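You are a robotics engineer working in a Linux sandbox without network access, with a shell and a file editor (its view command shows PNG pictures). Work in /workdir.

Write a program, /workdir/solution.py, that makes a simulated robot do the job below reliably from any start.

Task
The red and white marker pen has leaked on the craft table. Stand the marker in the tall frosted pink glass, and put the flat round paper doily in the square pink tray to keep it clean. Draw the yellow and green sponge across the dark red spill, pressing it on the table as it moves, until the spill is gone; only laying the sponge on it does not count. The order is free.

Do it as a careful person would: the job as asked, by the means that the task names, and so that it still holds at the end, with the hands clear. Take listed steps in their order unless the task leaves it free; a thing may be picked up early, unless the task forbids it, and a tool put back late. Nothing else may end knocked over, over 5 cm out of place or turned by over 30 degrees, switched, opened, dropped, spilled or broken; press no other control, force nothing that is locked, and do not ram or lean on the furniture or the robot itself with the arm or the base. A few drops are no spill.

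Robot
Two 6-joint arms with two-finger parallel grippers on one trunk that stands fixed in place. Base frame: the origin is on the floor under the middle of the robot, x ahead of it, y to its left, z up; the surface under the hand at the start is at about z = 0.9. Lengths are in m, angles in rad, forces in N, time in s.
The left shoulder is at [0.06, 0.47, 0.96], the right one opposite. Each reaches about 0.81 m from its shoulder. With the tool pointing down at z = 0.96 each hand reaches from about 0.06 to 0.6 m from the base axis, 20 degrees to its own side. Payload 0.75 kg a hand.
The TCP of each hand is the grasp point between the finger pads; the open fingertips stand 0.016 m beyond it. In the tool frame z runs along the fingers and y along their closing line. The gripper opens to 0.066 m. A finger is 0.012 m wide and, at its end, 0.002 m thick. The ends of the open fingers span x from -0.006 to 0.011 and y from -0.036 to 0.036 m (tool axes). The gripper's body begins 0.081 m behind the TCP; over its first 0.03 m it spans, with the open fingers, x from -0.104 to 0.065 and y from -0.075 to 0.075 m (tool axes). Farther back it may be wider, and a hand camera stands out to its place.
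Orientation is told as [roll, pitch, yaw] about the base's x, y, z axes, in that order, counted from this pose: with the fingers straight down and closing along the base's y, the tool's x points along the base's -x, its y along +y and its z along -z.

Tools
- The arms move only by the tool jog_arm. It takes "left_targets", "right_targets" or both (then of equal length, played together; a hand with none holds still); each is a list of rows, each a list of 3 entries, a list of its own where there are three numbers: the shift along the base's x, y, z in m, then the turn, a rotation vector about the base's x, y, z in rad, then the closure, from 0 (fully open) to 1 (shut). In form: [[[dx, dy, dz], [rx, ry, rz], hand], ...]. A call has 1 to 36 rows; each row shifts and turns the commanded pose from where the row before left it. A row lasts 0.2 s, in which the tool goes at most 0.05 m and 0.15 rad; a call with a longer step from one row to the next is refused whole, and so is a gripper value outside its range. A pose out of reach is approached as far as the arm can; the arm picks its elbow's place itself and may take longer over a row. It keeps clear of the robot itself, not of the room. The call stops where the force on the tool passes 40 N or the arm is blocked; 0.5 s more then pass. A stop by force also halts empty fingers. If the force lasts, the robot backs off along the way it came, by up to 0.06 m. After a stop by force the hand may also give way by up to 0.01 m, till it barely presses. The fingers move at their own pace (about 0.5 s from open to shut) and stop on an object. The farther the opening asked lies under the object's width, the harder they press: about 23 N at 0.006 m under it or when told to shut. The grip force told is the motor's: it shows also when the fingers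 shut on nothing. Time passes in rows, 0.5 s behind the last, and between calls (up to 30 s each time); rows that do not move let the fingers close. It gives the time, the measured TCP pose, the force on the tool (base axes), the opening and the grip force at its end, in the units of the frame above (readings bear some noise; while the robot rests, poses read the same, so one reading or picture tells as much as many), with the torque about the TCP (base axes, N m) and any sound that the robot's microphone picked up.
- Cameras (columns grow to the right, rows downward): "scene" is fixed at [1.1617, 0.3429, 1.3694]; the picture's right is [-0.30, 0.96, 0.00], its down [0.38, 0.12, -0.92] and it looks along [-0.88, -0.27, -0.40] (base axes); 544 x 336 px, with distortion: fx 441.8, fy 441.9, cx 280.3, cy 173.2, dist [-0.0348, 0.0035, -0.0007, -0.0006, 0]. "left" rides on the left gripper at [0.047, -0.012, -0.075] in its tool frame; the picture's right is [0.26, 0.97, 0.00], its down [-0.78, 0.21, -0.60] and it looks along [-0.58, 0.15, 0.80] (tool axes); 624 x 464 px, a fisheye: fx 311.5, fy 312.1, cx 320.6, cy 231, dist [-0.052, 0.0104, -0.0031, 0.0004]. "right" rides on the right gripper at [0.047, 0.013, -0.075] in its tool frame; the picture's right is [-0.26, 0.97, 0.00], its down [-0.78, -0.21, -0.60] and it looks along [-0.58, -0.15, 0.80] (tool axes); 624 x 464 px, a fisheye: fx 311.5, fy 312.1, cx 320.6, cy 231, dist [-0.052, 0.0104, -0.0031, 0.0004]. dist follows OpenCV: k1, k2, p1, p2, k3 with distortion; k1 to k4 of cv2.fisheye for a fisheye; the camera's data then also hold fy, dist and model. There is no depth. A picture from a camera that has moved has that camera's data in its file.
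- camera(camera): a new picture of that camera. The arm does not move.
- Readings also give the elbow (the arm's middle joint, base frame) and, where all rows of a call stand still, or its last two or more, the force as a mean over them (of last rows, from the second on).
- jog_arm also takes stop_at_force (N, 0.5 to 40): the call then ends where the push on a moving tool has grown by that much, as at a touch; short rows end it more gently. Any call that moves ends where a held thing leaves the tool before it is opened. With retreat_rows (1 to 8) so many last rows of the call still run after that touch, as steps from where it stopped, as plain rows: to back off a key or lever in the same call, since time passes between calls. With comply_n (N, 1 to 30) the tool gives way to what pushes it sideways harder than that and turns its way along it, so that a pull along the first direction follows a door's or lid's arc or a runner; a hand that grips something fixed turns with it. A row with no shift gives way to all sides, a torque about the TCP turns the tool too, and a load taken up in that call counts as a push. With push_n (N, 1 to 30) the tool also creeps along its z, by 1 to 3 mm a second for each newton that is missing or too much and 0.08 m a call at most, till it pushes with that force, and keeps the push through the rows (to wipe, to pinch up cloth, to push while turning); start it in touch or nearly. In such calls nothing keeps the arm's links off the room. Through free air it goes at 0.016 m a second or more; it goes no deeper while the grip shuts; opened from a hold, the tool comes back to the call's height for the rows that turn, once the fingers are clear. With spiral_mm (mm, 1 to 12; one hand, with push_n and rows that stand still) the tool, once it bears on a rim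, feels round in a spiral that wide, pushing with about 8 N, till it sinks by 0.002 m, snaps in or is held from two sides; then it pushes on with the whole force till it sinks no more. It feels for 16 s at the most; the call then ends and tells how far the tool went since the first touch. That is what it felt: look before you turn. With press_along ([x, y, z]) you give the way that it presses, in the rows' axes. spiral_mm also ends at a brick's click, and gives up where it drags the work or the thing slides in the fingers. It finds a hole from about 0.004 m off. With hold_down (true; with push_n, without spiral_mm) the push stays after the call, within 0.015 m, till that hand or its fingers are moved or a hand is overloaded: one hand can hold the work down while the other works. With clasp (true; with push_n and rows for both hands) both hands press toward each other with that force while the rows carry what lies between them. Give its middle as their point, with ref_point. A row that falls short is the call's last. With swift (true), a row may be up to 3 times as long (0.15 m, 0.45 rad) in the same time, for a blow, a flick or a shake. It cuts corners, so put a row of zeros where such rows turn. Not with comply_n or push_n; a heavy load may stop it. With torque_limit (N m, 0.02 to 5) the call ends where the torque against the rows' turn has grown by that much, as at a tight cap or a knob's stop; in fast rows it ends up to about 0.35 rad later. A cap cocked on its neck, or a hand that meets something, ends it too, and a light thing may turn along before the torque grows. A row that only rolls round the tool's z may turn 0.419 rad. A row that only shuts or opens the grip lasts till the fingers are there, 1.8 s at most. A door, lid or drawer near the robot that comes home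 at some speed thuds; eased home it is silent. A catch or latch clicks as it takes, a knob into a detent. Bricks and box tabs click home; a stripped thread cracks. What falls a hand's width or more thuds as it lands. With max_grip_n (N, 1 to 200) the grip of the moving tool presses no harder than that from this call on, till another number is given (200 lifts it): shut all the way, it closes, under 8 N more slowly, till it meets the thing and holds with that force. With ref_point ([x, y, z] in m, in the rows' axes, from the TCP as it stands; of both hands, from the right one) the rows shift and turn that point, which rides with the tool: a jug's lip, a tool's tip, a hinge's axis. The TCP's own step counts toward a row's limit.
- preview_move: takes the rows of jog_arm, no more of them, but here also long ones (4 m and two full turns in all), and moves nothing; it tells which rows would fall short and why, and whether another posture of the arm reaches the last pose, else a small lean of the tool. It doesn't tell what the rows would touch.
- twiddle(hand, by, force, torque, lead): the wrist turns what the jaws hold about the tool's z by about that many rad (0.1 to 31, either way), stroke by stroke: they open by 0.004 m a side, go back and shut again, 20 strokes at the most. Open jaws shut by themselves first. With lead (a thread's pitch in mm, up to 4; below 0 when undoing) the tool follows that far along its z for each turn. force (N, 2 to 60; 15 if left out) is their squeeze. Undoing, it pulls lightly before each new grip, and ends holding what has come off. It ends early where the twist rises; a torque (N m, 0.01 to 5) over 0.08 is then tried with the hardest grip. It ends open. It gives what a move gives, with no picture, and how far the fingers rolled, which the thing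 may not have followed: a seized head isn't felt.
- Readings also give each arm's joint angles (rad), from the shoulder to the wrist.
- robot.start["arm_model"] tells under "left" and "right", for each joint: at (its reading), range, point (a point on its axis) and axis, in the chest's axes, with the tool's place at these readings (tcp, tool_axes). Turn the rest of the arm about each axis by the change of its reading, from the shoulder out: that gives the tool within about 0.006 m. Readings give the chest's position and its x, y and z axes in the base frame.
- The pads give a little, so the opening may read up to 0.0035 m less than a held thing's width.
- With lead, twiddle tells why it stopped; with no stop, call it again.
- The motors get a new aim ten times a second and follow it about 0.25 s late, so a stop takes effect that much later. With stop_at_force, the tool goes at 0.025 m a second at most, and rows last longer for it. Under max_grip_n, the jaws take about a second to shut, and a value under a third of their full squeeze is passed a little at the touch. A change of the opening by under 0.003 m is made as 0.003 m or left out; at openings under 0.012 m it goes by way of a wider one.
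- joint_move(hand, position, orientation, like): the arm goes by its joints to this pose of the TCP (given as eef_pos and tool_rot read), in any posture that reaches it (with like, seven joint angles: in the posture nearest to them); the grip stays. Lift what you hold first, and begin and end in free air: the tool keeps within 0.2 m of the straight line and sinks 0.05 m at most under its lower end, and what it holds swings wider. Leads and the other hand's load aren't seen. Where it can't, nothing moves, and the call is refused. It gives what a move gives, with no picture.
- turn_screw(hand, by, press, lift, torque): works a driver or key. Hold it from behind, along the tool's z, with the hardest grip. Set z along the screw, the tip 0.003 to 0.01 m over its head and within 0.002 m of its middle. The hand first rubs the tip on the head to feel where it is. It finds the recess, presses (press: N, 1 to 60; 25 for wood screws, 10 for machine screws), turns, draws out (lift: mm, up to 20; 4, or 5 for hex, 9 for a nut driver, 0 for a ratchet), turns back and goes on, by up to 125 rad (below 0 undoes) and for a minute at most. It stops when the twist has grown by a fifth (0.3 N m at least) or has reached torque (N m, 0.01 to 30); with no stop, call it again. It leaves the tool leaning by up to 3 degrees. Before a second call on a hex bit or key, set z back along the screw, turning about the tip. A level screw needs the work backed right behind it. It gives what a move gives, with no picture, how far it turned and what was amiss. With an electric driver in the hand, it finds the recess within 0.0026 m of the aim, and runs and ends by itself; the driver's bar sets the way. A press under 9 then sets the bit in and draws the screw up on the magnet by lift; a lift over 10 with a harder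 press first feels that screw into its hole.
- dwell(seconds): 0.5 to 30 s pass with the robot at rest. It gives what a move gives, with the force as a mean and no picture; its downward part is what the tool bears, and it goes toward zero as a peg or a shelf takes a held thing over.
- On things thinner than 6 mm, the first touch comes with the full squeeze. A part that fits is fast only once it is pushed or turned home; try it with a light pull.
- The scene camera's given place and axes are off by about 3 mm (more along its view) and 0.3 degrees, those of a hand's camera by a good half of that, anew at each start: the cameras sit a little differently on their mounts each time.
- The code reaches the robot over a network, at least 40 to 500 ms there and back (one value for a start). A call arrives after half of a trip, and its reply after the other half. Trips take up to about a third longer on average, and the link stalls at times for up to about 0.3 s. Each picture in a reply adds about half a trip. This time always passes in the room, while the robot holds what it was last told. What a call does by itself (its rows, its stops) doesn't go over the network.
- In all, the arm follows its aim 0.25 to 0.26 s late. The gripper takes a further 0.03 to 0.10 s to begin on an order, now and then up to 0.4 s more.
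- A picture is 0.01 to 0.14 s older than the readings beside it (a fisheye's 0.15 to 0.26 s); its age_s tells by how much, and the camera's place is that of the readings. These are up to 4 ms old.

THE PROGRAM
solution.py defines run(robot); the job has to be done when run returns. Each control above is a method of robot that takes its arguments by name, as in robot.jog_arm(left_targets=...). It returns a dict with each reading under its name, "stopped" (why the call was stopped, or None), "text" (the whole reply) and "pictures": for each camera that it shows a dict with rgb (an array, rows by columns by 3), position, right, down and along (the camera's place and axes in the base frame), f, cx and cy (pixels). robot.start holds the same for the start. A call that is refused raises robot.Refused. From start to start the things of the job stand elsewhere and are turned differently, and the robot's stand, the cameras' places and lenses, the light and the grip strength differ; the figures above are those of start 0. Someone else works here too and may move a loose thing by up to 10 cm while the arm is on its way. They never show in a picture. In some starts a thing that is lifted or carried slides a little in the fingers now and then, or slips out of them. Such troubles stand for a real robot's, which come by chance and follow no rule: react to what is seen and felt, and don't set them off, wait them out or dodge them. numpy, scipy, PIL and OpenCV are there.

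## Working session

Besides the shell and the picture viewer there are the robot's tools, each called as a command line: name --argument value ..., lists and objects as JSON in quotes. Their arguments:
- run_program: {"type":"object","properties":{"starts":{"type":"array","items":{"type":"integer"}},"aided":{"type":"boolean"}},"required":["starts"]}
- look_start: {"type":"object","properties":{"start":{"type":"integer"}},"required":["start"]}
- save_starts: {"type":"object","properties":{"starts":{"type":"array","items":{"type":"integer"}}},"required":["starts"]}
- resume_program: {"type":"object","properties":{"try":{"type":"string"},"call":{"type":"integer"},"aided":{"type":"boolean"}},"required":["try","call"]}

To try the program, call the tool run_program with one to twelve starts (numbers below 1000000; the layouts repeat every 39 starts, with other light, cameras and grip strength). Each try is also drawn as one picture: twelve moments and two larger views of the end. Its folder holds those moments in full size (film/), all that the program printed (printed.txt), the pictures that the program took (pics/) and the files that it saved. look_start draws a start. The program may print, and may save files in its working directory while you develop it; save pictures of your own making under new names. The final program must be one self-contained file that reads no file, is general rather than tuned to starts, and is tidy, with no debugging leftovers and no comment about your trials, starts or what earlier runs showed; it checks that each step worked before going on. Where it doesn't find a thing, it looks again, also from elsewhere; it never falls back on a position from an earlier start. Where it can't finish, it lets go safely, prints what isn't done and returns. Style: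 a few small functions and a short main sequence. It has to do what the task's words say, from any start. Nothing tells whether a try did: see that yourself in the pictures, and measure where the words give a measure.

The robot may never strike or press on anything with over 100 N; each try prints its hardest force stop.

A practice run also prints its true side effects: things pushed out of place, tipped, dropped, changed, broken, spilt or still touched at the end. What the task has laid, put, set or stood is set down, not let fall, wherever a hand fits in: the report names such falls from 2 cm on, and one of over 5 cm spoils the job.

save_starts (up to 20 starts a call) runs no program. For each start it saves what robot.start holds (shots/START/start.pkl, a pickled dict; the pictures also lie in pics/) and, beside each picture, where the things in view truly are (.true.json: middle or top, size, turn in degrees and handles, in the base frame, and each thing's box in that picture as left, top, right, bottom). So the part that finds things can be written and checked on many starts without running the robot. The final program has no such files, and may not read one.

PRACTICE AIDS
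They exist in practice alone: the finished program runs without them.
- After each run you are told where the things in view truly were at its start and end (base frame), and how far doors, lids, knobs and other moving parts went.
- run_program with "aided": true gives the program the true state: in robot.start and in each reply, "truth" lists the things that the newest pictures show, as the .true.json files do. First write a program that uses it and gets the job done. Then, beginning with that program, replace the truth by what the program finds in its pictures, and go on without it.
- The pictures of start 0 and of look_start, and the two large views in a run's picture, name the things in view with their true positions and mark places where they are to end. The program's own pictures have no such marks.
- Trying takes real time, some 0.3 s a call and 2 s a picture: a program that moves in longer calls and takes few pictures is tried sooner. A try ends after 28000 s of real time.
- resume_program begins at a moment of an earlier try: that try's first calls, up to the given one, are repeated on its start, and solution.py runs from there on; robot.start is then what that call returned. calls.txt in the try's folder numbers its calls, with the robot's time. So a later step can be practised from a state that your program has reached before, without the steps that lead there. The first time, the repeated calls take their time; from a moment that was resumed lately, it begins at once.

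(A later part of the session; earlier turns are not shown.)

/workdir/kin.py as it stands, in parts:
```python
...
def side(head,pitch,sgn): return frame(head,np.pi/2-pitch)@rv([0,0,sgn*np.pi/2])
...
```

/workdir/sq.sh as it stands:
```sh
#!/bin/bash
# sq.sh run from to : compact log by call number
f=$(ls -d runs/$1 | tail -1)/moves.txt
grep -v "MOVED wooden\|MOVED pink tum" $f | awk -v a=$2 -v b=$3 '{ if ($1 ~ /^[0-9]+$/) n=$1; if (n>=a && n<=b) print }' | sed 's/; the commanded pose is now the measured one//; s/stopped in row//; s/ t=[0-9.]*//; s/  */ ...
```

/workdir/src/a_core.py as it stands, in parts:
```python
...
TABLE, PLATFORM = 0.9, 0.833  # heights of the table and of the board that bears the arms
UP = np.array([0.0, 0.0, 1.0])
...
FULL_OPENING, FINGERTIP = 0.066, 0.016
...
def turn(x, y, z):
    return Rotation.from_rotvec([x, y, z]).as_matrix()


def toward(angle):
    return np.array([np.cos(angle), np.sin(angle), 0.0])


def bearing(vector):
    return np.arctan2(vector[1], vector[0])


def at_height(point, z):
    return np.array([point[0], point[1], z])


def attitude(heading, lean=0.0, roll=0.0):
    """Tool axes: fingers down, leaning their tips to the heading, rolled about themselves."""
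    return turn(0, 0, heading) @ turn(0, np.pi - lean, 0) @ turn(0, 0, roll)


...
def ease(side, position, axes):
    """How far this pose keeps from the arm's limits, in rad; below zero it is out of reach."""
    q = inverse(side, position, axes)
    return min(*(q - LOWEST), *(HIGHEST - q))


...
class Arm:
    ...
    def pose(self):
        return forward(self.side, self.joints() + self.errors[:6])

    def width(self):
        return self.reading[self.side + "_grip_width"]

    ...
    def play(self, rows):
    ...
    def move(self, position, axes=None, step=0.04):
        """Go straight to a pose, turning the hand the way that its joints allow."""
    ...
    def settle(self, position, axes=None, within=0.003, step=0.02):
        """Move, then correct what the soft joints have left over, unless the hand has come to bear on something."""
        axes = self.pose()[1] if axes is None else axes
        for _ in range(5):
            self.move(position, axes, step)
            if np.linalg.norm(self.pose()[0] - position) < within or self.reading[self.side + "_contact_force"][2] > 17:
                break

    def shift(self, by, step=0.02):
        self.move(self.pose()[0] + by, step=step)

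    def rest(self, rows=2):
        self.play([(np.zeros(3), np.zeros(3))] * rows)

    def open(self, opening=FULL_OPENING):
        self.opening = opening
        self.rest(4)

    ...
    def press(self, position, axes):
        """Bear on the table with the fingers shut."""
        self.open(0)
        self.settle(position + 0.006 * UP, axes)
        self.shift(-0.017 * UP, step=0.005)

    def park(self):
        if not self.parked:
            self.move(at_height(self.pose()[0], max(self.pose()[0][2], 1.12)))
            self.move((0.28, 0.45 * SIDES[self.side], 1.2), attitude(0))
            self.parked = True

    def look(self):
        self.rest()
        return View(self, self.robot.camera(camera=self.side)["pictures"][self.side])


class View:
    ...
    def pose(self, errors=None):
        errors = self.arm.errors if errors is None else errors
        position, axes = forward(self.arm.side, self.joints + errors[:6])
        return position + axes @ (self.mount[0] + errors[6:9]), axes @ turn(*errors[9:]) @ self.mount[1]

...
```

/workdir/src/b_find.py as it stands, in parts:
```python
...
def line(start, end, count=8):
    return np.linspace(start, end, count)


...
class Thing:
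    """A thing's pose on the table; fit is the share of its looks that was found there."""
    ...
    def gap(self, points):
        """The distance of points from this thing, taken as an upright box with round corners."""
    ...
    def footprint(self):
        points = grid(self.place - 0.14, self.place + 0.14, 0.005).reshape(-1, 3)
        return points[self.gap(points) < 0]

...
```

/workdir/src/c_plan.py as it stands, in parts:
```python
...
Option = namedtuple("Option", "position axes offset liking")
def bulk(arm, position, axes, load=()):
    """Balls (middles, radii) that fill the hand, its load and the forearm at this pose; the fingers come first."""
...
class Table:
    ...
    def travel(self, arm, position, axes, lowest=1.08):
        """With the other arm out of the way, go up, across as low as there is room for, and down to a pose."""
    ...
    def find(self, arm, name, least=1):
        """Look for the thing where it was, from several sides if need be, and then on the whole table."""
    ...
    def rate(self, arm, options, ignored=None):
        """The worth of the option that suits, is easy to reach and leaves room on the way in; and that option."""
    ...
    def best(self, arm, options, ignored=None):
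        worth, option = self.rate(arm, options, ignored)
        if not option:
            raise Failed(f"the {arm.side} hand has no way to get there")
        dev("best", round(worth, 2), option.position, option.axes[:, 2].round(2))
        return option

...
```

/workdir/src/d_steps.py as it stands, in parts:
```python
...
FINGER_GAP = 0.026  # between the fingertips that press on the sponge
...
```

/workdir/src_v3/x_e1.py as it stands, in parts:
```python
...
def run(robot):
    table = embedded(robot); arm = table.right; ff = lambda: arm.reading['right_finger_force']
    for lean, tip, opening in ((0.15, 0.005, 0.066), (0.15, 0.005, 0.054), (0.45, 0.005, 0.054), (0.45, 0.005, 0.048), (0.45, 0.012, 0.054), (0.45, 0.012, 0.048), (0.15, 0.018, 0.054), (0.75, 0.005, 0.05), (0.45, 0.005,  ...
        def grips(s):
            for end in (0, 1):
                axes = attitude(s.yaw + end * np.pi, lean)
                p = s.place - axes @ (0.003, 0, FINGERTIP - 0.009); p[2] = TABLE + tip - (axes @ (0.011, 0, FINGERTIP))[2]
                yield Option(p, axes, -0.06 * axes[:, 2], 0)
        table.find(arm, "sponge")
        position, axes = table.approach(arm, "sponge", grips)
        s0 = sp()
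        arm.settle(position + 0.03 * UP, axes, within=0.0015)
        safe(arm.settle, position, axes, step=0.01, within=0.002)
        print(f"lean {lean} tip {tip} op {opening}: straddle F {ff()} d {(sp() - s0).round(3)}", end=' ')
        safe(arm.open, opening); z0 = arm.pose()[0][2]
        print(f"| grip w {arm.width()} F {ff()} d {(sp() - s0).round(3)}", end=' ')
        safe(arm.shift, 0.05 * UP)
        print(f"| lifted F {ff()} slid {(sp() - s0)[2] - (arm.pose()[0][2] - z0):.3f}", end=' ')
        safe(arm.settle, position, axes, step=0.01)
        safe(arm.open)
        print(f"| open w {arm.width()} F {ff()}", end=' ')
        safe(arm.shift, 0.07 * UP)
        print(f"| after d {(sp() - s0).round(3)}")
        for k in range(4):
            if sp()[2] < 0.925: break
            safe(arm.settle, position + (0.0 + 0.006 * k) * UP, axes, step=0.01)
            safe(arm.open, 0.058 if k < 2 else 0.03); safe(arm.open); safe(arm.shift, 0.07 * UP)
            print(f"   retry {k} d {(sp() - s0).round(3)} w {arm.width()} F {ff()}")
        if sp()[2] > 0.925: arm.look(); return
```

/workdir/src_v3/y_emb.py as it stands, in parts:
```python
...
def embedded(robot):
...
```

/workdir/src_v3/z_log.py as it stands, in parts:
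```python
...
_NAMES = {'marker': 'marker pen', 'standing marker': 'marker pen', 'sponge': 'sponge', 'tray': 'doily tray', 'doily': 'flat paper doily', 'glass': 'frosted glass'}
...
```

run_program --starts '[3,34,38]' --aided true

```text
start 3: the program ran to its end; ended at 340 s after 243 calls; force stops 0; side effects: doily tray was pushed out of place; picture: runs/024_start3/film.png
truly, at the start (base frame, m): marker pen middle [0.342, -0.314, 0.909], turned -150.0 degrees; pink tumbler top [0.427, -0.43, 0.909], turned 78.0 degrees; flat paper doily middle [0.38, -0.001, 0.9], its own corners [[0.428, 0.069, 0.9], [0.31, 0.048, 0.9], [0.331, -0.07, 0.904], [0.449, -0.049, 0.9]], 100% lying open; doily tray middle [0.424, 0.119, 0.911], turned -145.0 degrees; sponge middle [0.337, -0.089, 0.917]; frosted glass middle [0.427, -0.43, 0.958], turned 78.0 degrees; hanging ribbon middle [0.582, -0.507, 0.921], its own corners [[0.48, -0.442, 0.9], [0.504, -0.412, 0.9], [0.532, -0.547, 0.9], [0.495, -0.538, 0.9]], 54% lying open
truly, at the end (base frame, m): marker pen middle [0.342, -0.314, 0.909], turned -150.0 degrees; pink tumbler top [0.427, -0.43, 0.909], turned 78.0 degrees; flat paper doily middle [0.379, -0.015, 0.901], its own corners [[0.419, 0.06, 0.9], [0.304, 0.025, 0.9], [0.338, -0.09, 0.906], [0.453, -0.056, 0.9]], 100% lying open; doily tray middle [0.528, 0.161, 0.911], turned -147.0 degrees; sponge middle [0.346, -0.109, 0.917]; frosted glass middle [0.427, -0.43, 0.958], turned 78.0 degrees
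FAILED the sponge does not follow the fingers

start 34: the program ran to its end; ended at 380 s after 266 calls; force stops 0; side effects: none; picture: runs/024_start34/film.png
truly, at the start (base frame, m): marker pen middle [0.394, -0.342, 0.909], turned 31.0 degrees; pink tumbler top [0.485, -0.51, 0.909], turned -46.0 degrees; flat paper doily middle [0.43, 0.0, 0.9], its own corners [[0.479, 0.069, 0.9], [0.361, 0.049, 0.9], [0.381, -0.07, 0.902], [0.5, -0.049, 0.9]], 100% lying open; doily tray middle [0.54, 0.19, 0.911], turned -92.0 degrees; sponge middle [0.34, -0.059, 0.916]; frosted glass middle [0.485, -0.51, 0.958], turned -46.0 degrees; hanging ribbon middle [0.632, -0.507, 0.921], its own corners [[0.53, -0.442, 0.9], [0.554, -0.412, 0.9], [0.582, -0.547, 0.9], [0.545, -0.538, 0.9]], 54% lying open
truly, at the end (base frame, m): marker pen middle [0.394, -0.342, 0.909], turned 31.0 degrees; pink tumbler top [0.485, -0.51, 0.909], turned -46.0 degrees; flat paper doily middle [0.407, -0.185, 0.9], its own corners [[0.429, -0.102, 0.9], [0.325, -0.163, 0.9], [0.386, -0.267, 0.902], [0.49, -0.206, 0.9]], 100% lying open; doily tray middle [0.54, 0.19, 0.911], turned -92.0 degrees; sponge middle [0.343, -0.274, 0.917]; frosted glass middle [0.485, -0.51, 0.958], turned -46.0 degrees; pinched doily middle [0.762, 0.041, 0.917], its own corners [[0.734, 0.069, 0.951], [0.805, 0.072, 0.906], [0.815, 0.061, 0.913], [0.722, 0.071, 0.942]], 31% lying open; bead dish middle [0.84, 0.34, 0.917], turned 180.0 degrees; wooden craft stick middle [0.86, 0.227, 0.901], turned 180.0 degrees; wooden craft stick middle [0.86, 0.2, 0.901], turned 178.0 degrees; wooden craft stick middle [0.86, 0.254, 0.901], turned -178.0 degrees
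FAILED there is no free place for the sponge

start 38: the program ran to its end; ended at 117 s after 71 calls; force stops 0; side effects: sponge is still touched; picture: runs/024_start38/film.png
truly, at the start (base frame, m): marker pen middle [0.433, -0.238, 0.909], turned 143.0 degrees; pink tumbler top [0.546, -0.304, 0.909], turned -143.0 degrees; flat paper doily middle [0.43, 0.05, 0.9], its own corners [[0.479, 0.119, 0.9], [0.361, 0.099, 0.9], [0.381, -0.02, 0.901], [0.5, 0.001, 0.9]], 100% lying open; doily tray middle [0.492, 0.306, 0.911], turned -129.0 degrees; sponge middle [0.323, -0.006, 0.916]; frosted glass middle [0.546, -0.304, 0.958], turned -143.0 degrees
truly, at the end (base frame, m): marker pen middle [0.433, -0.238, 0.909], turned 143.0 degrees; pink tumbler top [0.546, -0.304, 0.909], turned -143.0 degrees; flat paper doily middle [0.43, 0.05, 0.9], its own corners [[0.479, 0.119, 0.9], [0.361, 0.099, 0.9], [0.381, -0.02, 0.901], [0.5, 0.001, 0.9]], 100% lying open; doily tray middle [0.492, 0.306, 0.911], turned -129.0 degrees; sponge middle [0.323, -0.006, 0.916]; frosted glass middle [0.546, -0.304, 0.958], turned -143.0 degrees; pinched doily middle [0.762, 0.091, 0.917], its own corners [[0.734, 0.12, 0.951], [0.805, 0.122, 0.906], [0.815, 0.111, 0.913], [0.722, 0.121, 0.942]], 31% lying open
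FAILED the right hand has no way to get there
```

```bash
cd /workdir; ./sq.sh 024_start3 92 135 "MOVED|drag|best|^[0-9]+ [lr] .*w 0.0[0-3]|^[0-9]+ [lr] .*w 0.0 " 125 | head -50; echo; ./sq.sh 024_start34 55 100 "MOVED|drag|best|^[0-9]+ [lr] .*w 0.0[0-3]|^[0-9]+ [lr] .*w 0.0 " 125 | head -40
```

```text
 # best 0.79 [0.3441 -0.0639 0.9427] [0.15 0.01 -0.99]
101 r 4 [0.3437 -0.0631 0.9777] [0.14 -0.02 -0.99] F [8.4 14.7 0.8] w 0.0258 0.1 
102 r 1 [0.3436 -0.0623 0.9673] [0.15 0. -0.99] F [11.5 18.4 3.7] w 0.0258 0.0 
103 r 4 [0.3429 -0.0626 0.949 ] [0.15 0.01 -0.99] F [7.2 13.4 4.1] w 0.0258 0.0 
104 r 1 [0.3429 -0.063 0.9483] [0.16 0.01 -0.99] F [-6.2 -8.0 -1.9] w 0.0258 0.0 
105 r 1 [0.3433 -0.0633 0.9475] [0.15 0.01 -0.99] F [-7.0 -10.9 0.8] w 0.0258 0.1 
106 r 1 [0.3443 -0.0624 0.9438] [0.15 0. -0.99] F [-10.0 -14.2 1.0] w 0.0258 0.5 
 # best 0.64 [0.4039 0.0442 0.9194] [-0.26 -0.5 -0.83]
109 l 4 [0.4188 0.0745 0.9717] [-0.26 -0.51 -0.82] F [-5.5 3.7 1.7] w 0.0 25.7 
110 l 3 [0.4052 0.0446 0.9275] [-0.25 -0.5 -0.83] F [5.0 -2.9 5.6] w 0.0 25.9 
111 l 4 [0.4046 0.0417 0.9195] [-0.25 -0.52 -0.82] F [11.8 -6.9 14.7] w 0.0 26.0 
112 r 2 [0.3429 -0.0748 0.9399] [0.16 0.01 -0.99] F [8.4 20.5 8.9] w 0.0255 0.1 
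 # drag [0.337 -0.108] true [0.337 -0.094 0.915] 
 # MOVED sponge [0.337 -0.094 0.915] [0.339 -0.105 0.916] 
113 r 3 [0.343 -0.1017 0.9423] [0.15 0.01 -0.99] F [8.2 20.9 7.8] w 0.0262 0.4 
 # drag [0.337 -0.128] true [0.339 -0.105 0.916] 
114 r 2 [0.3442 -0.1242 0.9419] [0.14 0. -0.99] F [7.9 19.5 7.4] w 0.0258 0.0 
 # drag [0.337 -0.149] true [0.341 -0.108 0.918] 
115 r 2 [0.3444 -0.1453 0.9414] [0.14 -0. -0.99] F [7.5 17.2 5.7] w 0.0266 2.2 
 # drag [0.338 -0.169] true [0.342 -0.107 0.92] 
116 r 3 [0.3467 -0.1526 0.9885] [0.13 -0.03 -0.99] F [-0.3 0.9 -9.2] w 0.0258 0.1 
118 l 3 [0.4006 0.0433 0.9444] [-0.28 -0.48 -0.83] F [-3.4 0.9 -9.6] w 0.0 25.4 
 # best 0.78 [0.3443 -0.0776 0.9438] [0.25 0.51 -0.83]
131 r 4 [0.3421 -0.0798 1.0014] [0.25 0.52 -0.82] F [5.0 5.6 3.8] w 0.0258 0.1 
132 r 2 [0.3436 -0.0784 0.9782] [0.26 0.52 -0.81] F [2.1 1.0 6.8] w 0.0258 0.1 
133 r 1 [0.3425 -0.077 0.9677] [0.24 0.51 -0.82] F [-1.9 -3.4 2.0] w 0.0258 0.1 
134 r 1 [0.344 -0.0785 0.9664] [0.25 0.5 -0.83] F [-1.9 -4.4 1.3] w 0.0258 0.0 
135 r 1 [0.3428 -0.0773 0.9664] [0.24 0.51 -0.83] F [-7.3 -6.9 -0.1] w 0.0258 0.0 

 # best 0.79 [0.3416 -0.0351 0.9438] [0.54 0.18 -0.83]
70 r 4 [0.3389 -0.0315 1.0006] [0.54 0.19 -0.82] F [-0.7 -0.4 4.6] w 0.0258 0.1 
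71 r 2 [0.345 -0.0349 0.9694] [0.54 0.17 -0.82] F [0.4 4.3 6.1] w 0.0258 0.1 
72 r 4 [0.3461 -0.0363 0.9455] [0.55 0.16 -0.82] F [1.4 4.3 8.1] w 0.0258 0.1 
73 r 1 [0.3451 -0.036 0.9434] [0.54 0.17 -0.82] F [-3.2 -4.5 4.3] w 0.0258 0.1 
 # best 0.97 [0.4752 0.0265 0.9192] [0.1 -0.42 -0.9 ]
76 l 4 [0.4707 0.0502 0.9737] [0.1 -0.43 -0.9 ] F [-8.6 8.3 -0.6] w 0.0 26.1 
77 l 3 [0.4726 0.0294 0.9226] [0.09 -0.42 -0.9 ] F [-15.2 15.7 -1.1] w 0.0 26.1 
78 l 1 [0.4753 0.026 0.9243] [0.1 -0.42 -0.9 ] F [-16.2 15.3 -1.7] w 0.0 25.7 
79 l 4 [0.4793 0.0212 0.9196] [0.12 -0.44 -0.89] F [12.0 -11.1 14.1] w 0.0 26.0 
 # MOVED sponge [0.34 -0.059 0.916] [0.339 -0.067 0.916] 
80 r 2 [0.343 -0.051 0.939] [0.54 0.17 -0.83] F [7.1 20.8 6.5] w 0.0258 0.1 
 # drag [0.345 -0.082] true [0.339 -0.067 0.916] 
 # MOVED flat paper doily [0.432 -0.004 0.901] [0.432 -0.012 0.903] 
 # MOVED sponge [0.339 -0.067 0.916] [0.344 -0.087 0.917] 
81 r 3 [0.3438 -0.0794 0.9423] [0.54 0.17 -0.82] F [7.3 19.9 5.4] w 0.0258 0.0 
 # drag [0.345 -0.104] true [0.344 -0.087 0.917] 
82 r 2 [0.3417 -0.1023 0.9438] [0.54 0.18 -0.83] F [6.5 18.1 3.5] w 0.0262 0.7 
 # drag [0.344 -0.126] true [0.345 -0.094 0.919] 
83 r 2 [0.3432 -0.1249 0.9424] [0.53 0.17 -0.83] F [6.3 17.1 1.9] w 0.0266 1.1 
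 # drag [0.344 -0.148] true [0.348 -0.097 0.921] 
 # MOVED flat paper doily [0.433 -0.015 0.909] [0.432 -0.014 0.9] 
 # MOVED sponge [0.348 -0.097 0.921] [0.35 -0.089 0.917] 
84 r 2 [0.3426 -0.15 0.9379] [0.53 0.16 -0.84] F [6.9 14.5 -0.8] w 0.0258 0.2 
 # drag [0.343 -0.17 ] true [0.35 -0.089 0.917] 
85 r 3 [0.3416 -0.1516 0.9923] [0.52 0.15 -0.84] F [-0.4 0.1 -9.5] w 0.0258 0.0 
87 l 4 [0.4754 0.0222 0.9534] [0.09 -0.41 -0.91] F [-8.9 8.0 -6.6] w 0.0 25.8 
 # best 0.79 [0.357 -0.0656 0.9438] [0.4 0.39 -0.83]
100 r 4 [0.3547 -0.068 0.9993] [0.41 0.4 -0.82] F [6.6 12.0 3.5] w 0.0258 0.0 
```

View /workdir/runs/024_start34/film.png

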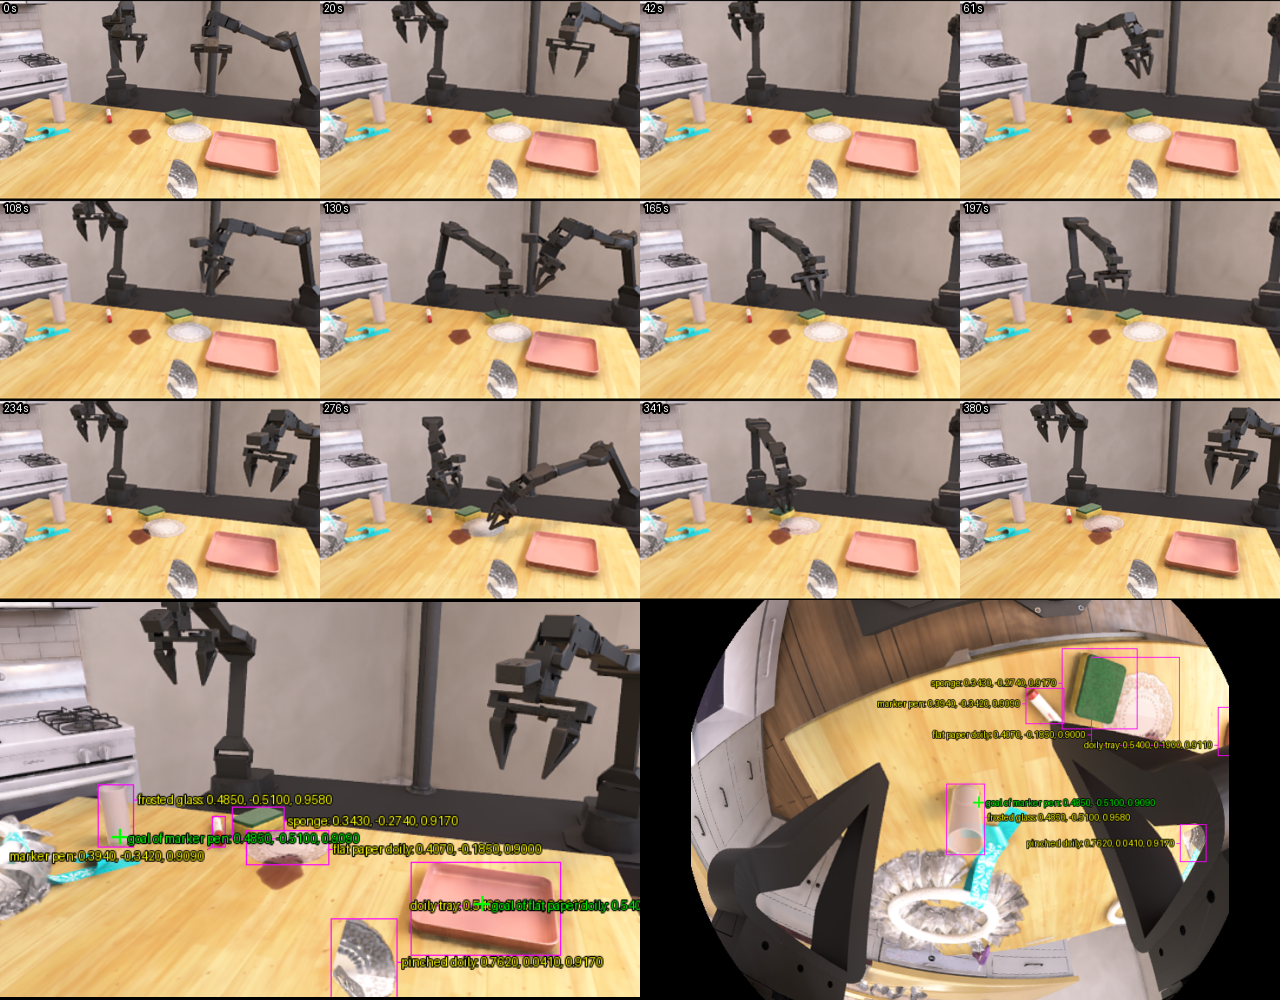

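```bash
cd /workdir; cat emb.py; cut -c1-200 src/y_emb.py; cat src/x_e4.py; python3 pk.py 2 1.0 024_start34 69 99 024_start3 100 130
```

```text
"""write src/y_emb.py: calibrations and places of earlier runs, for experiments only"""
import pickle,glob,numpy as np,sys
out={}
for d in sorted(glob.glob('/workdir/runs/016_*')):
    try: L=pickle.load(open(d+'/log.pkl','rb'))
    except Exception: continue
    if len(L)<17 or not L[16].get('things'): continue
    e=L[16]; n=int(d.split('start')[1]); key=[tuple(pickle.load(open(f'/workdir/shots/{n}/start.pkl','rb'))['right_eef_pos'][:2])] if n<39 else None
    if not key: continue
    out[key[0]]=([a.round(5).tolist() for a in e['errors']],{k:(v[1].round(4).tolist(),round(float(v[2]),3)) for k,v in e['things'].items()})
open('/workdir/src/y_emb.py','w').write(f'''

EMB = {out}
def embedded(robot):
    table = Table(robot); errors, things = EMB[min(EMB, key=lambda k: np.hypot(*np.subtract(k, robot.start["right_eef_pos"][:2])))]
    for arm, e in zip(table.arms, errors): arm.errors = np.array(e)
    table.things = {{k: Thing(k, v[0], v[1]) for k, v in things.items()}}
    d = table.things["doily"].place; table.edge = d[0] - 0.15
    g = grid(d + (0.02, -0.22, 0), d + (0.15, -0.1, 0), 0.004).reshape(-1, 3); c = d + (0.085, -0.16, 0)
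    table.spill = table.clutter = g[np.hypot((g - c)[:, 0] / 0.055, (g - c)[:, 1] / 0.039) < 1]
    for arm in table.arms: arm.park()
    return table
''')
print(list(out))


EMB = {(0.3433, -0.2397): ([[-0.01544, -0.00141, -0.00221, 0.00248, 0.0003, 0.00188, 0.00079, 0.00113, -0.00121, 0.00072, -1e-05, -0.00039], [0.00556, 0.00829, 0.00072, -0.06087, 0.06405, 0.022, 0.000
def embedded(robot):
    table = Table(robot); errors, things = EMB[min(EMB, key=lambda k: np.hypot(*np.subtract(k, robot.start["right_eef_pos"][:2])))]
    for arm, e in zip(table.arms, errors): arm.errors = np.array(e)
    table.things = {k: Thing(k, v[0], v[1]) for k, v in things.items()}
    d = table.things["doily"].place; table.edge = d[0] - 0.15
    g = grid(d + (0.02, -0.22, 0), d + (0.15, -0.1, 0), 0.004).reshape(-1, 3); c = d + (0.085, -0.16, 0)
    table.spill = table.clutter = g[np.hypot((g - c)[:, 0] / 0.055, (g - c)[:, 1] / 0.039) < 1]
    for arm in table.arms: arm.park()
    return table

def sp():
    t = TRUTH['sponge']; c = np.array(t['corners']); d = c[1] - c[0]; e = c[3] - c[0]
    if np.linalg.norm(e) > np.linalg.norm(d): d, e = e, d
    return np.array(t['centre']), np.degrees(bearing(d)) % 180
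def run(robot):
    table = embedded(robot); arm = table.right
    s = table.find(arm, "sponge"); bias = at_height(s.place - sp()[0], 0); mid = np.array([table.edge + 0.135, -0.15, 0.9])
    def trial(tag, cross, opening, back, z, side=0.0, slant=0.0, length=0.08):
        c0, y0 = sp(); place = at_height(c0 + bias, TABLE); a = np.radians(y0) + cross * np.pi / 2
        if toward(a) @ (mid - place) < 0: a += np.pi
        sgn = np.sign(toward(a + np.pi / 2) @ (mid - place)); u = toward(a + slant * sgn)
        tips = place - back * toward(a) + side * toward(a + np.pi / 2) + z * UP
        radial = bearing(place - shoulder("right"))
        cands = [attitude(h, lean) for h in ((a, a + np.pi) if opening else (radial,)) for lean in (0, 0.15, 0.3, 0.45)]
        pos = lambda axes: tips - axes @ (0.003, 0, FINGERTIP)
        axes = max(cands, key=lambda R: min(0.15, ease("right", pos(R), R), ease("right", pos(R) + length * u, R)) + 0.01 * -R[2, 2])
        p = pos(axes); arm.open(opening)
        arm.move(at_height(p, 0.99), axes); arm.settle(at_height(p, 0.956), axes, within=0.002); arm.settle(p, axes, within=0.002, step=0.008)
        zs = []
        for k in range(1, 5):
            arm.move(p + u * length * k / 4, axes, step=0.012); zs.append(round(1000 * (sp()[0][2] - 0.916)))
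        q = arm.pose()[0]; arm.shift(0.06 * UP); c, yaw = sp(); r = 1000 * ((c - c0) - (q - p))
        print(f"{tag} op {opening} back {back} z {z} side {side} slant {slant} lean {axes[:2, 2] @ u[:2]:.2f}: rise {zs} slip {r @ u:.0f},{r @ np.cross(UP, u):.0f} yaw {(yaw - y0 + 90) % 180 - 90:.0f} zend {c[2]}")
        return c[2] < 0.92
    table.travel(arm, at_height(s.place, 1.02), attitude(0.5))
    for cfg in [("push X", 1, 0.05, 0.04, 0.008, 0, 0, 0.09), ("push X", 1, 0.05, 0.04, 0.008, 0.006, 0.4, 0.09), ("push L", 0, 0.04, 0.055, 0.008, 0, 0, 0.09), ("push L", 0, 0.04, 0.055, 0.008, 0.005, 0.3, 0.09),
                ("press L", 0, 0, 0.02, 0.026), ("press L", 0, 0, 0.02, 0.026, 0.007), ("press L", 0, 0, 0.02, 0.026, 0, 0.4), ("press L", 0, 0, 0.028, 0.026), ("press L", 0, 0, 0.02, 0.021), ("press L", 0, 0, 0.01, 0.026),
                ("press L", 0, 0.03, 0.02, 0.026), ("press L", 0, 0.03, 0.02, 0.026, 0.006, 0.4), ("press L", 0, 0.03, 0.02, 0.026, -0.006, 0.4), ("press L", 0, 0.03, 0.02, 0.021),
                ("press X", 1, 0.04, 0.028, 0.026), ("press X", 1, 0.04, 0.022, 0.026), ("press X", 1, 0.04, 0.022, 0.02), ("press X", 1, 0.04, 0.016, 0.026), ("press X", 1, 0.04, 0.016, 0.02), ("press X", 1, 0.04, 0.01, 0.026)]:
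        try:
            if not trial(*cfg): break
        except Failed as e: print(cfg, e); arm.shift(0.06 * UP)
```

View /workdir/pics/v.png

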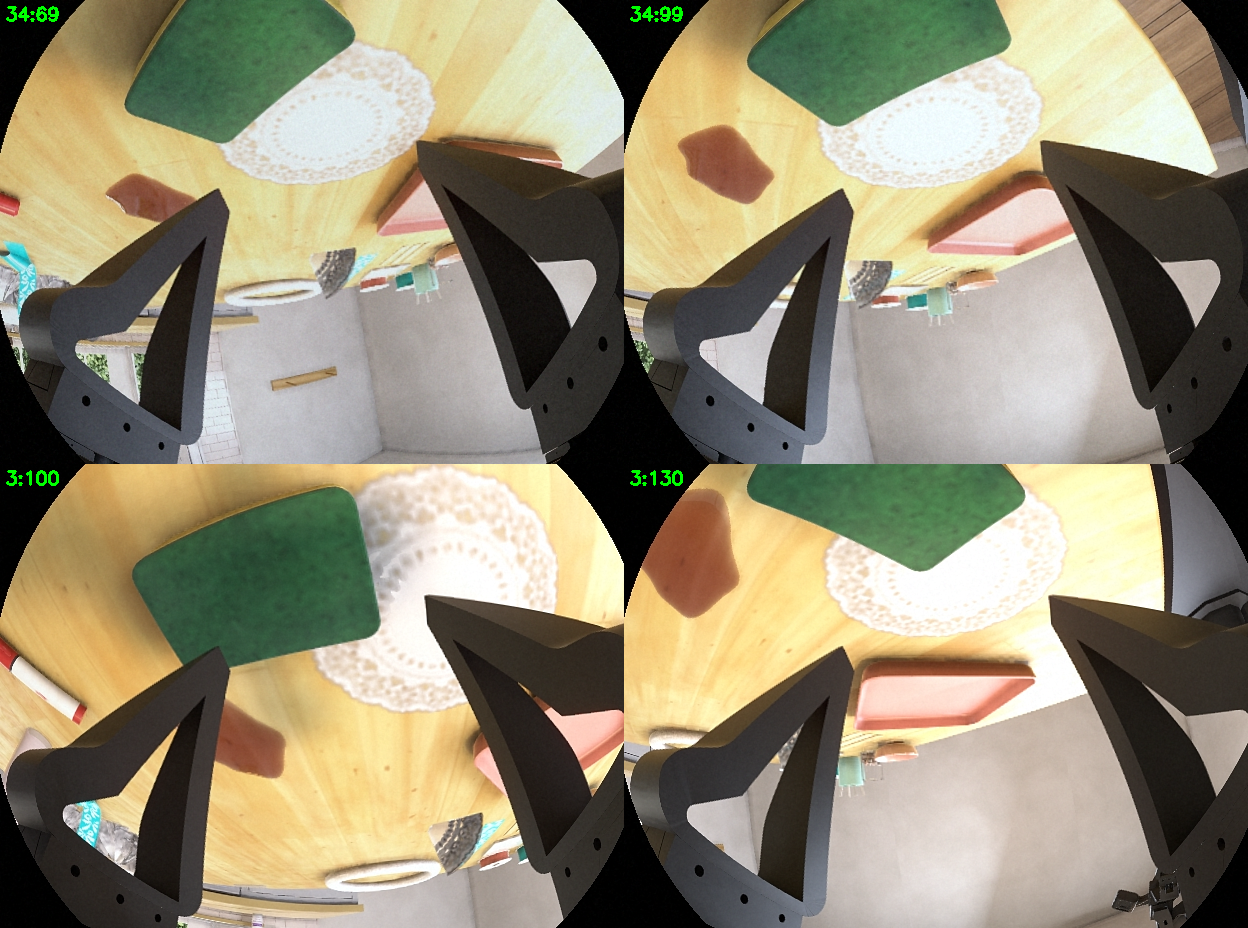

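```bash
cd /workdir; sed -i "s#glob.glob('/workdir/runs/016_\*')#glob.glob('/workdir/runs/016_*')+glob.glob('/workdir/runs/02[34]_*')#" emb.py; python3 emb.py; cat > src/x_lib.py <<'E'

def tr(name): return np.array(TRUTH[_NAMES[name]]['centre'])
def syaw():
    c = np.array(TRUTH['sponge']['corners']); d = c[1] - c[0]; e = c[3] - c[0]
    return bearing(d if np.linalg.norm(d) > np.linalg.norm(e) else e)
def state(tag, *arms):
    s, d = tr('sponge'), tr('doily'); g = Thing('sponge', s, syaw()).gap(at_height(d, TABLE)) - 0.085
    print(tag, 'sp', s, round(np.degrees(syaw()) % 180), 'do', d, TRUTH['flat paper doily']['top_z'], f'gap {g:.3f}', *[f"{a.side[0]} {a.pose()[0].round(3)} F {a.reading[a.side + '_contact_force']} w {a.width()}" for a in arms])
def apart(a, pa, Aa, b, pb, Ab):
    m, r = bulk(a, pa, Aa); n, q = bulk(b, pb, Ab)
    return np.min(np.linalg.norm(m[:, None] - n, axis=2) - r[:, None] - q)
def scene(table): table.left.robot.camera(camera='scene')
E
cat > src/x_e7.py <<'E'

def run(robot):
    table = embedded(robot); L, R = table.arms
    doily = table.find(L, "doily"); sponge = table.find(R, "sponge"); state('start')
    u = toward(bearing(doily.place - sponge.place))
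    pts = sponge.footprint(); pts = pts[sponge.gap(pts) < -0.02]; spot = pts[np.argmax(np.linalg.norm(pts - doily.place, axis=1))] * 0.5 + 0.5 * sponge.place
    R.open(FINGER_GAP)
    ops = [Option(spot + 0.021 * UP - A @ (0.009, 0, FINGERTIP), A, 0.05 * UP, -4 * np.max((bulk(R, spot, A)[0] - spot) @ u) - 0.3 * lean) for h in np.arange(24) * np.pi / 12 for lean in (0.15, 0.3, 0.45) for A in [attitude(h, lean)]
           if sponge.gap(spot + np.outer((-1, 1), 0.015 * A[:, 1])).max() < -0.008]
    p, A, o, _ = table.best(R, ops, "sponge"); table.travel(R, p + o, A); R.settle(p + 0.025 * UP, A, within=0.002); R.settle(p, A, within=0.002, step=0.008); state('pinned', R)
    L.open(0); at = doily.place
    ops = [Option(q, B, -0.06 * B[:, 2], -0.3 * lean + 5 * min(g, 0.06)) for h in np.arange(24) * np.pi / 12 for lean in (0.15, 0.3, 0.45, 0.6) for B in [attitude(h, lean)] for q in [at - B @ (0.011, 0, FINGERTIP)]
           for g in [apart(L, q, B, R, p, A)] if g > 0.015 and ease("left", q + 0.05 * u, B) > 0.1]
    q, B, o, _ = table.best(L, ops); L.move(at_height(q + 2 * o, 1.1), B); L.move(q + o, B); L.press(q, B); state('pressed', L, R)
    for k in range(4):
        L.move(q + 0.018 * (k + 1) * u - 0.02 * UP, B, step=0.008); state(f'pull{k}', L)
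    scene(table)
    L.shift(0.06 * UP); R.shift(0.06 * UP); L.open(); R.open(); L.park(); table.find(R, "sponge"); state('end')
E
cat > mk.sh <<'E'
#!/bin/bash
cd /workdir; cat src/a_core.py src/b_find.py src/c_plan.py src/d_steps.py src/e_doily.py ${1:+src/y_emb.py src/x_lib.py} src/${1:-x_main}.py src/z_log.py > solution.py; python3 -c "import solution"
E
./mk.sh x_e7
```

```text
[(0.3433, -0.2397), (0.2936, -0.1987), (0.3707, -0.3802), (0.3457, -0.2762), (0.3093, -0.282), (0.3419, -0.241), (0.3103, -0.1711), (0.3016, -0.1861), (0.3114, -0.2797)]
```

run_program --starts '[34,38]' --aided true

```text
start 34: the program crashed; ended at 44 s after 30 calls; force stops 1, the hardest at 40 N; side effects: sponge is still touched; doily is still touched; picture: runs/025_start34/film.png
truly, at the start (base frame, m): marker pen middle [0.394, -0.342, 0.909], turned 31.0 degrees; pink tumbler top [0.485, -0.51, 0.909], turned -46.0 degrees; flat paper doily middle [0.43, 0.0, 0.9], its own corners [[0.479, 0.069, 0.9], [0.361, 0.049, 0.9], [0.381, -0.07, 0.902], [0.5, -0.049, 0.9]], 100% lying open; doily tray middle [0.54, 0.19, 0.911], turned -92.0 degrees; sponge middle [0.34, -0.059, 0.916]; frosted glass middle [0.485, -0.51, 0.958], turned -46.0 degrees; hanging ribbon middle [0.632, -0.507, 0.921], its own corners [[0.53, -0.442, 0.9], [0.554, -0.412, 0.9], [0.582, -0.547, 0.9], [0.545, -0.538, 0.9]], 54% lying open
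truly, at the end (base frame, m): marker pen middle [0.394, -0.342, 0.909], turned 31.0 degrees; pink tumbler top [0.485, -0.51, 0.909], turned -46.0 degrees; flat paper doily middle [0.439, 0.001, 0.901], its own corners [[0.492, 0.067, 0.9], [0.373, 0.054, 0.9], [0.386, -0.066, 0.903], [0.505, -0.052, 0.9]], 100% lying open; doily tray middle [0.54, 0.19, 0.911], turned -92.0 degrees; sponge middle [0.342, -0.058, 0.916]; pinched doily middle [0.762, 0.041, 0.917], its own corners [[0.734, 0.069, 0.951], [0.805, 0.072, 0.906], [0.815, 0.061, 0.913], [0.722, 0.071, 0.942]], 31% lying open
start sp [ 0.34  -0.059  0.916] 137 do [0.43 0.   0.9 ] 0.903 gap -0.011
pinned sp [ 0.34  -0.059  0.916] 138 do [0.43 0.   0.9 ] 0.903 gap -0.011 r [ 0.333 -0.051  0.94 ] F [-9.2, -15.4, 2.5] w 0.0258
pressed sp [ 0.34  -0.059  0.916] 138 do [ 0.433 -0.004  0.9  ] 0.903 gap -0.012 l [ 0.438 -0.005  0.92 ] F [7.0, -5.0, 9.8] w 0.0 r [ 0.333 -0.051  0.94 ] F [-9.2, -15.4, 2.5] w 0.0258
pull0 sp [ 0.34  -0.059  0.916] 138 do [ 0.435 -0.003  0.9  ] 0.903 gap -0.010 l [ 0.44  -0.004  0.919] F [-4.4, -4.1, 16.9] w 0.0
Traceback (most recent call last):
  File "solution.py", line 1204, in run
    def run(robot): _run(Spy(robot))
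                    ~~~~^^^^^^^^^^^^
  File "solution.py", line 1158, in run
    L.move(q + 0.018 * (k + 1) * u - 0.02 * UP, B, step=0.008); state(f'pull{k}', L)
    ~~~~~~^^^^^^^^^^^^^^^^^^^^^^^^^^^^^^^^^^^^^^^^^^^^^^^^^^^^
  File "solution.py", line 121, in move
    self.play([(shift / count, spin) for spin in spins.as_rotvec()])
    ~~~~~~~~~^^^^^^^^^^^^^^^^^^^^^^^^^^^^^^^^^^^^^^^^^^^^^^^^^^^^^^^
  File "solution.py", line 108, in play
    raise Failed(f"the {self.side} arm stopped: {self.reading['stopped']}")
<run_path>.Failed: the left arm stopped: stopped in row 5 (left hand): the force on the tool passed its limit at 40 N (the readings are from after the stop); the commanded pose is now the measured one

start 38: the program crashed; ended at 46 s after 33 calls; force stops 1, the hardest at 40 N; side effects: sponge is still touched; doily is still touched; picture: runs/025_start38/film.png
truly, at the start (base frame, m): marker pen middle [0.433, -0.238, 0.909], turned 143.0 degrees; pink tumbler top [0.546, -0.304, 0.909], turned -143.0 degrees; flat paper doily middle [0.43, 0.05, 0.9], its own corners [[0.479, 0.119, 0.9], [0.361, 0.099, 0.9], [0.381, -0.02, 0.901], [0.5, 0.001, 0.9]], 100% lying open; doily tray middle [0.492, 0.306, 0.911], turned -129.0 degrees; sponge middle [0.323, -0.006, 0.916]; frosted glass middle [0.546, -0.304, 0.958], turned -143.0 degrees
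truly, at the end (base frame, m): marker pen middle [0.433, -0.238, 0.909], turned 143.0 degrees; pink tumbler top [0.546, -0.304, 0.909], turned -143.0 degrees; flat paper doily middle [0.441, 0.046, 0.902], its own corners [[0.496, 0.111, 0.9], [0.376, 0.1, 0.904], [0.387, -0.019, 0.905], [0.507, -0.008, 0.9]], 100% lying open; doily tray middle [0.492, 0.306, 0.911], turned -129.0 degrees; sponge middle [0.324, -0.007, 0.916]; pinched doily middle [0.762, 0.091, 0.917], its own corners [[0.734, 0.12, 0.951], [0.805, 0.122, 0.906], [0.815, 0.111, 0.913], [0.722, 0.121, 0.942]], 31% lying open; frosted glass middle [0.546, -0.304, 0.958], turned -143.0 degrees
start sp [ 0.323 -0.006  0.916] 21 do [0.43 0.05 0.9 ] 0.903 gap -0.010
pinned sp [ 0.323 -0.007  0.915] 21 do [0.43 0.05 0.9 ] 0.903 gap -0.010 r [ 0.312 -0.003  0.939] F [-3.6, -4.4, 7.8] w 0.0259
pressed sp [ 0.323 -0.007  0.915] 21 do [0.432 0.047 0.901] 0.904 gap -0.009 l [0.432 0.051 0.92 ] F [1.8, -0.5, 10.5] w 0.0 r [ 0.312 -0.003  0.939] F [-3.6, -4.4, 7.8] w 0.0259
pull0 sp [ 0.323 -0.007  0.916] 21 do [0.436 0.047 0.901] 0.905 gap -0.005 l [0.436 0.052 0.919] F [-16.3, 5.9, 19.0] w 0.0
Traceback (most recent call last):
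  File "solution.py", line 1204, in run
    def run(robot): _run(Spy(robot))
                    ~~~~^^^^^^^^^^^^
  File "solution.py", line 1158, in run
    L.move(q + 0.018 * (k + 1) * u - 0.02 * UP, B, step=0.008); state(f'pull{k}', L)
    ~~~~~~^^^^^^^^^^^^^^^^^^^^^^^^^^^^^^^^^^^^^^^^^^^^^^^^^^^^
  File "solution.py", line 121, in move
    self.play([(shift / count, spin) for spin in spins.as_rotvec()])
    ~~~~~~~~~^^^^^^^^^^^^^^^^^^^^^^^^^^^^^^^^^^^^^^^^^^^^^^^^^^^^^^^
  File "solution.py", line 108, in play
    raise Failed(f"the {self.side} arm stopped: {self.reading['stopped']}")
<run_path>.Failed: the left arm stopped: stopped in row 5 (left hand): the force on the tool passed its limit at 40 N (the readings are from after the stop); the commanded pose is now the measured one
```

```bash
cd /workdir; cat > src/x_e8.py <<'E'

def pry(table, lean=0.25, deep=0.012):
    doily = table.find(table.left, "doily"); sponge = table.find(table.right, "sponge")
    pts = sponge.footprint(); near = pts[np.argmin(np.linalg.norm(pts - doily.place, axis=1))]
    u = toward(bearing(sponge.place - near) ) + toward(bearing(near - doily.place)); u = toward(bearing(u))
    spot = next(p for p in line(near, near - 0.06 * u, 61) if sponge.gap(p) > 0.014)
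    def ops(arm):
        for flip, pitch in itertools.product((-1, 1), (-0.3, -0.15, 0, 0.15, 0.3, 0.45)):
            A = attitude(bearing(u), lean, flip * np.pi / 2) @ turn(0, pitch, 0)
            yield Option(spot - A @ (0.003, 0, FINGERTIP), A, 0.06 * UP, -0.5 * abs(pitch))
    arm = max(table.arms, key=lambda a: table.rate(a, ops(a), "sponge")[0])
    p, A, o, _ = table.best(arm, ops(arm), "sponge"); table.travel(arm, p + o, A)
    arm.open(0); arm.settle(p + 0.006 * UP, A); arm.shift(-(0.006 + deep) * UP, step=0.005); state('pressed', arm)
    y = A[:, 1] * np.sign(A[:, 1] @ u)
    for k in range(6):
        arm.opening += 0.011; arm.play([(0.0055 * y / 3, np.zeros(3))] * 3); state(f'open{k}', arm)
        print('    finger', arm.reading[arm.side + '_finger_force'])
    arm.look(); arm.rest(10); state('wait', arm)
    arm.opening = 0.05; arm.shift(0.07 * UP); arm.open(); table.find(arm, "sponge"); state('end')

def run(robot):
    table = embedded(robot)
    try: pry(table)
    except Failed as e: print('FAILED', e)
E
./mk.sh x_e8
```

```text
(no output)
```

run_program --starts '[34,38]' --aided true

```text
start 34: the program ran to its end; ended at 46 s after 30 calls; force stops 1, the hardest at 40 N; side effects: none; picture: runs/026_start34/film.png
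truly, at the start (base frame, m): marker pen middle [0.394, -0.342, 0.909], turned 31.0 degrees; pink tumbler top [0.485, -0.51, 0.909], turned -46.0 degrees; flat paper doily middle [0.43, 0.0, 0.9], its own corners [[0.479, 0.069, 0.9], [0.361, 0.049, 0.9], [0.381, -0.07, 0.902], [0.5, -0.049, 0.9]], 100% lying open; doily tray middle [0.54, 0.19, 0.911], turned -92.0 degrees; sponge middle [0.34, -0.059, 0.916]; frosted glass middle [0.485, -0.51, 0.958], turned -46.0 degrees; hanging ribbon middle [0.632, -0.507, 0.921], its own corners [[0.53, -0.442, 0.9], [0.554, -0.412, 0.9], [0.582, -0.547, 0.9], [0.545, -0.538, 0.9]], 54% lying open
truly, at the end (base frame, m): marker pen middle [0.394, -0.342, 0.909], turned 31.0 degrees; pink tumbler top [0.485, -0.51, 0.909], turned -46.0 degrees; flat paper doily middle [0.407, -0.031, 0.905], its own corners [[0.467, 0.028, 0.9], [0.347, 0.026, 0.9], [0.345, -0.086, 0.908], [0.465, -0.091, 0.9]], 100% lying open; doily tray middle [0.54, 0.19, 0.911], turned -92.0 degrees; sponge middle [0.306, -0.077, 0.919]; frosted glass middle [0.485, -0.51, 0.958], turned -46.0 degrees; pinched doily middle [0.762, 0.041, 0.917], its own corners [[0.734, 0.069, 0.951], [0.805, 0.072, 0.906], [0.815, 0.061, 0.913], [0.722, 0.071, 0.942]], 31% lying open
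pressed sp [ 0.342 -0.062  0.916] 134 do [ 0.436 -0.009  0.9  ] 0.903 gap -0.010 l [ 0.395 -0.041  0.916] F [7.8, -8.5, 16.3] w 0.0
open0 sp [ 0.344 -0.061  0.916] 134 do [ 0.439 -0.009  0.9  ] 0.903 gap -0.010 l [ 0.392 -0.043  0.917] F [9.7, -9.9, 15.6] w 0.0103
    finger 0.2
open1 sp [ 0.342 -0.062  0.917] 132 do [ 0.441 -0.01   0.902] 0.907 gap -0.007 l [ 0.391 -0.044  0.918] F [11.3, -11.4, 14.6] w 0.0186
    finger 0.1
open2 sp [ 0.338 -0.064  0.917] 131 do [ 0.44  -0.012  0.904] 0.91 gap -0.004 l [ 0.388 -0.045  0.919] F [14.4, -12.6, 15.9] w 0.027
    finger 0.1
open3 sp [ 0.337 -0.065  0.917] 131 do [ 0.44  -0.011  0.905] 0.913 gap -0.002 l [ 0.385 -0.047  0.921] F [16.7, -15.4, 16.7] w 0.0384
    finger 0.1
open4 sp [ 0.336 -0.065  0.917] 130 do [ 0.44  -0.012  0.906] 0.917 gap -0.001 l [ 0.383 -0.048  0.922] F [17.9, -17.3, 15.9] w 0.0456
    finger 0.1
open5 sp [ 0.336 -0.066  0.917] 131 do [ 0.44  -0.013  0.907] 0.919 gap -0.002 l [ 0.381 -0.048  0.922] F [17.4, -13.2, 14.4] w 0.0494
    finger 0.1
wait sp [ 0.335 -0.066  0.917] 131 do [ 0.438 -0.012  0.907] 0.919 gap -0.002 l [ 0.38  -0.048  0.922] F [13.9, -8.9, 13.5] w 0.0505
FAILED the left arm stopped: stopped in row 3 (left hand): the force on the tool passed its limit at 40 N (the readings are from after the stop); the commanded pose is now the measured one

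start 38: the program ran to its end; ended at 45 s after 31 calls; force stops 1, the hardest at 40 N; side effects: doily is still touched; picture: runs/026_start38/film.png
truly, at the start (base frame, m): marker pen middle [0.433, -0.238, 0.909], turned 143.0 degrees; pink tumbler top [0.546, -0.304, 0.909], turned -143.0 degrees; flat paper doily middle [0.43, 0.05, 0.9], its own corners [[0.479, 0.119, 0.9], [0.361, 0.099, 0.9], [0.381, -0.02, 0.901], [0.5, 0.001, 0.9]], 100% lying open; doily tray middle [0.492, 0.306, 0.911], turned -129.0 degrees; sponge middle [0.323, -0.006, 0.916]; frosted glass middle [0.546, -0.304, 0.958], turned -143.0 degrees
truly, at the end (base frame, m): marker pen middle [0.433, -0.238, 0.909], turned 143.0 degrees; pink tumbler top [0.546, -0.304, 0.909], turned -143.0 degrees; flat paper doily middle [0.397, 0.043, 0.906], its own corners [[0.44, 0.116, 0.906], [0.324, 0.084, 0.909], [0.355, -0.029, 0.912], [0.471, 0.0, 0.91]], 100% lying open; doily tray middle [0.492, 0.306, 0.911], turned -129.0 degrees; sponge middle [0.293, -0.024, 0.919]; frosted glass middle [0.546, -0.304, 0.958], turned -143.0 degrees; pinched doily middle [0.762, 0.091, 0.917], its own corners [[0.734, 0.12, 0.951], [0.805, 0.122, 0.906], [0.815, 0.111, 0.913], [0.722, 0.121, 0.942]], 31% lying open
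pressed sp [ 0.324 -0.007  0.916] 19 do [0.432 0.046 0.9  ] 0.903 gap -0.011 l [0.383 0.022 0.918] F [9.8, -10.4, 19.2] w 0.0
open0 sp [ 0.324 -0.009  0.917] 20 do [0.435 0.046 0.9  ] 0.904 gap -0.007 l [0.38 0.02 0.92] F [12.6, -12.1, 17.7] w 0.01
    finger 0.0
open1 sp [ 0.322 -0.011  0.917] 21 do [0.436 0.045 0.905] 0.913 gap -0.003 l [0.378 0.019 0.921] F [11.7, -10.3, 16.4] w 0.0181
    finger 0.0
open2 sp [ 0.321 -0.011  0.917] 22 do [0.437 0.043 0.908] 0.925 gap -0.002 l [0.377 0.019 0.921] F [21.3, -19.0, 19.5] w 0.0233
    finger 0.0
open3 sp [ 0.321 -0.011  0.917] 22 do [0.436 0.042 0.91 ] 0.931 gap -0.004 l [0.377 0.019 0.921] F [23.9, -16.3, 17.7] w 0.0241
    finger 0.0
open4 sp [ 0.32  -0.012  0.917] 22 do [0.436 0.041 0.911] 0.933 gap -0.003 l [0.376 0.019 0.921] F [24.1, -18.5, 18.2] w 0.0241
    finger 0.1
open5 sp [ 0.318 -0.012  0.917] 23 do [0.434 0.042 0.911] 0.935 gap -0.002 l [0.374 0.019 0.921] F [19.3, -7.4, 13.4] w 0.0244
    finger 0.1
wait sp [ 0.314 -0.014  0.917] 24 do [0.429 0.04  0.912] 0.936 gap -0.003 l [0.369 0.017 0.921] F [19.2, -11.9, 14.5] w 0.0244
FAILED the left arm stopped: stopped in row 3 (left hand): the force on the tool passed its limit at 40 N (the readings are from after the stop); the commanded pose is now the measured one
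```

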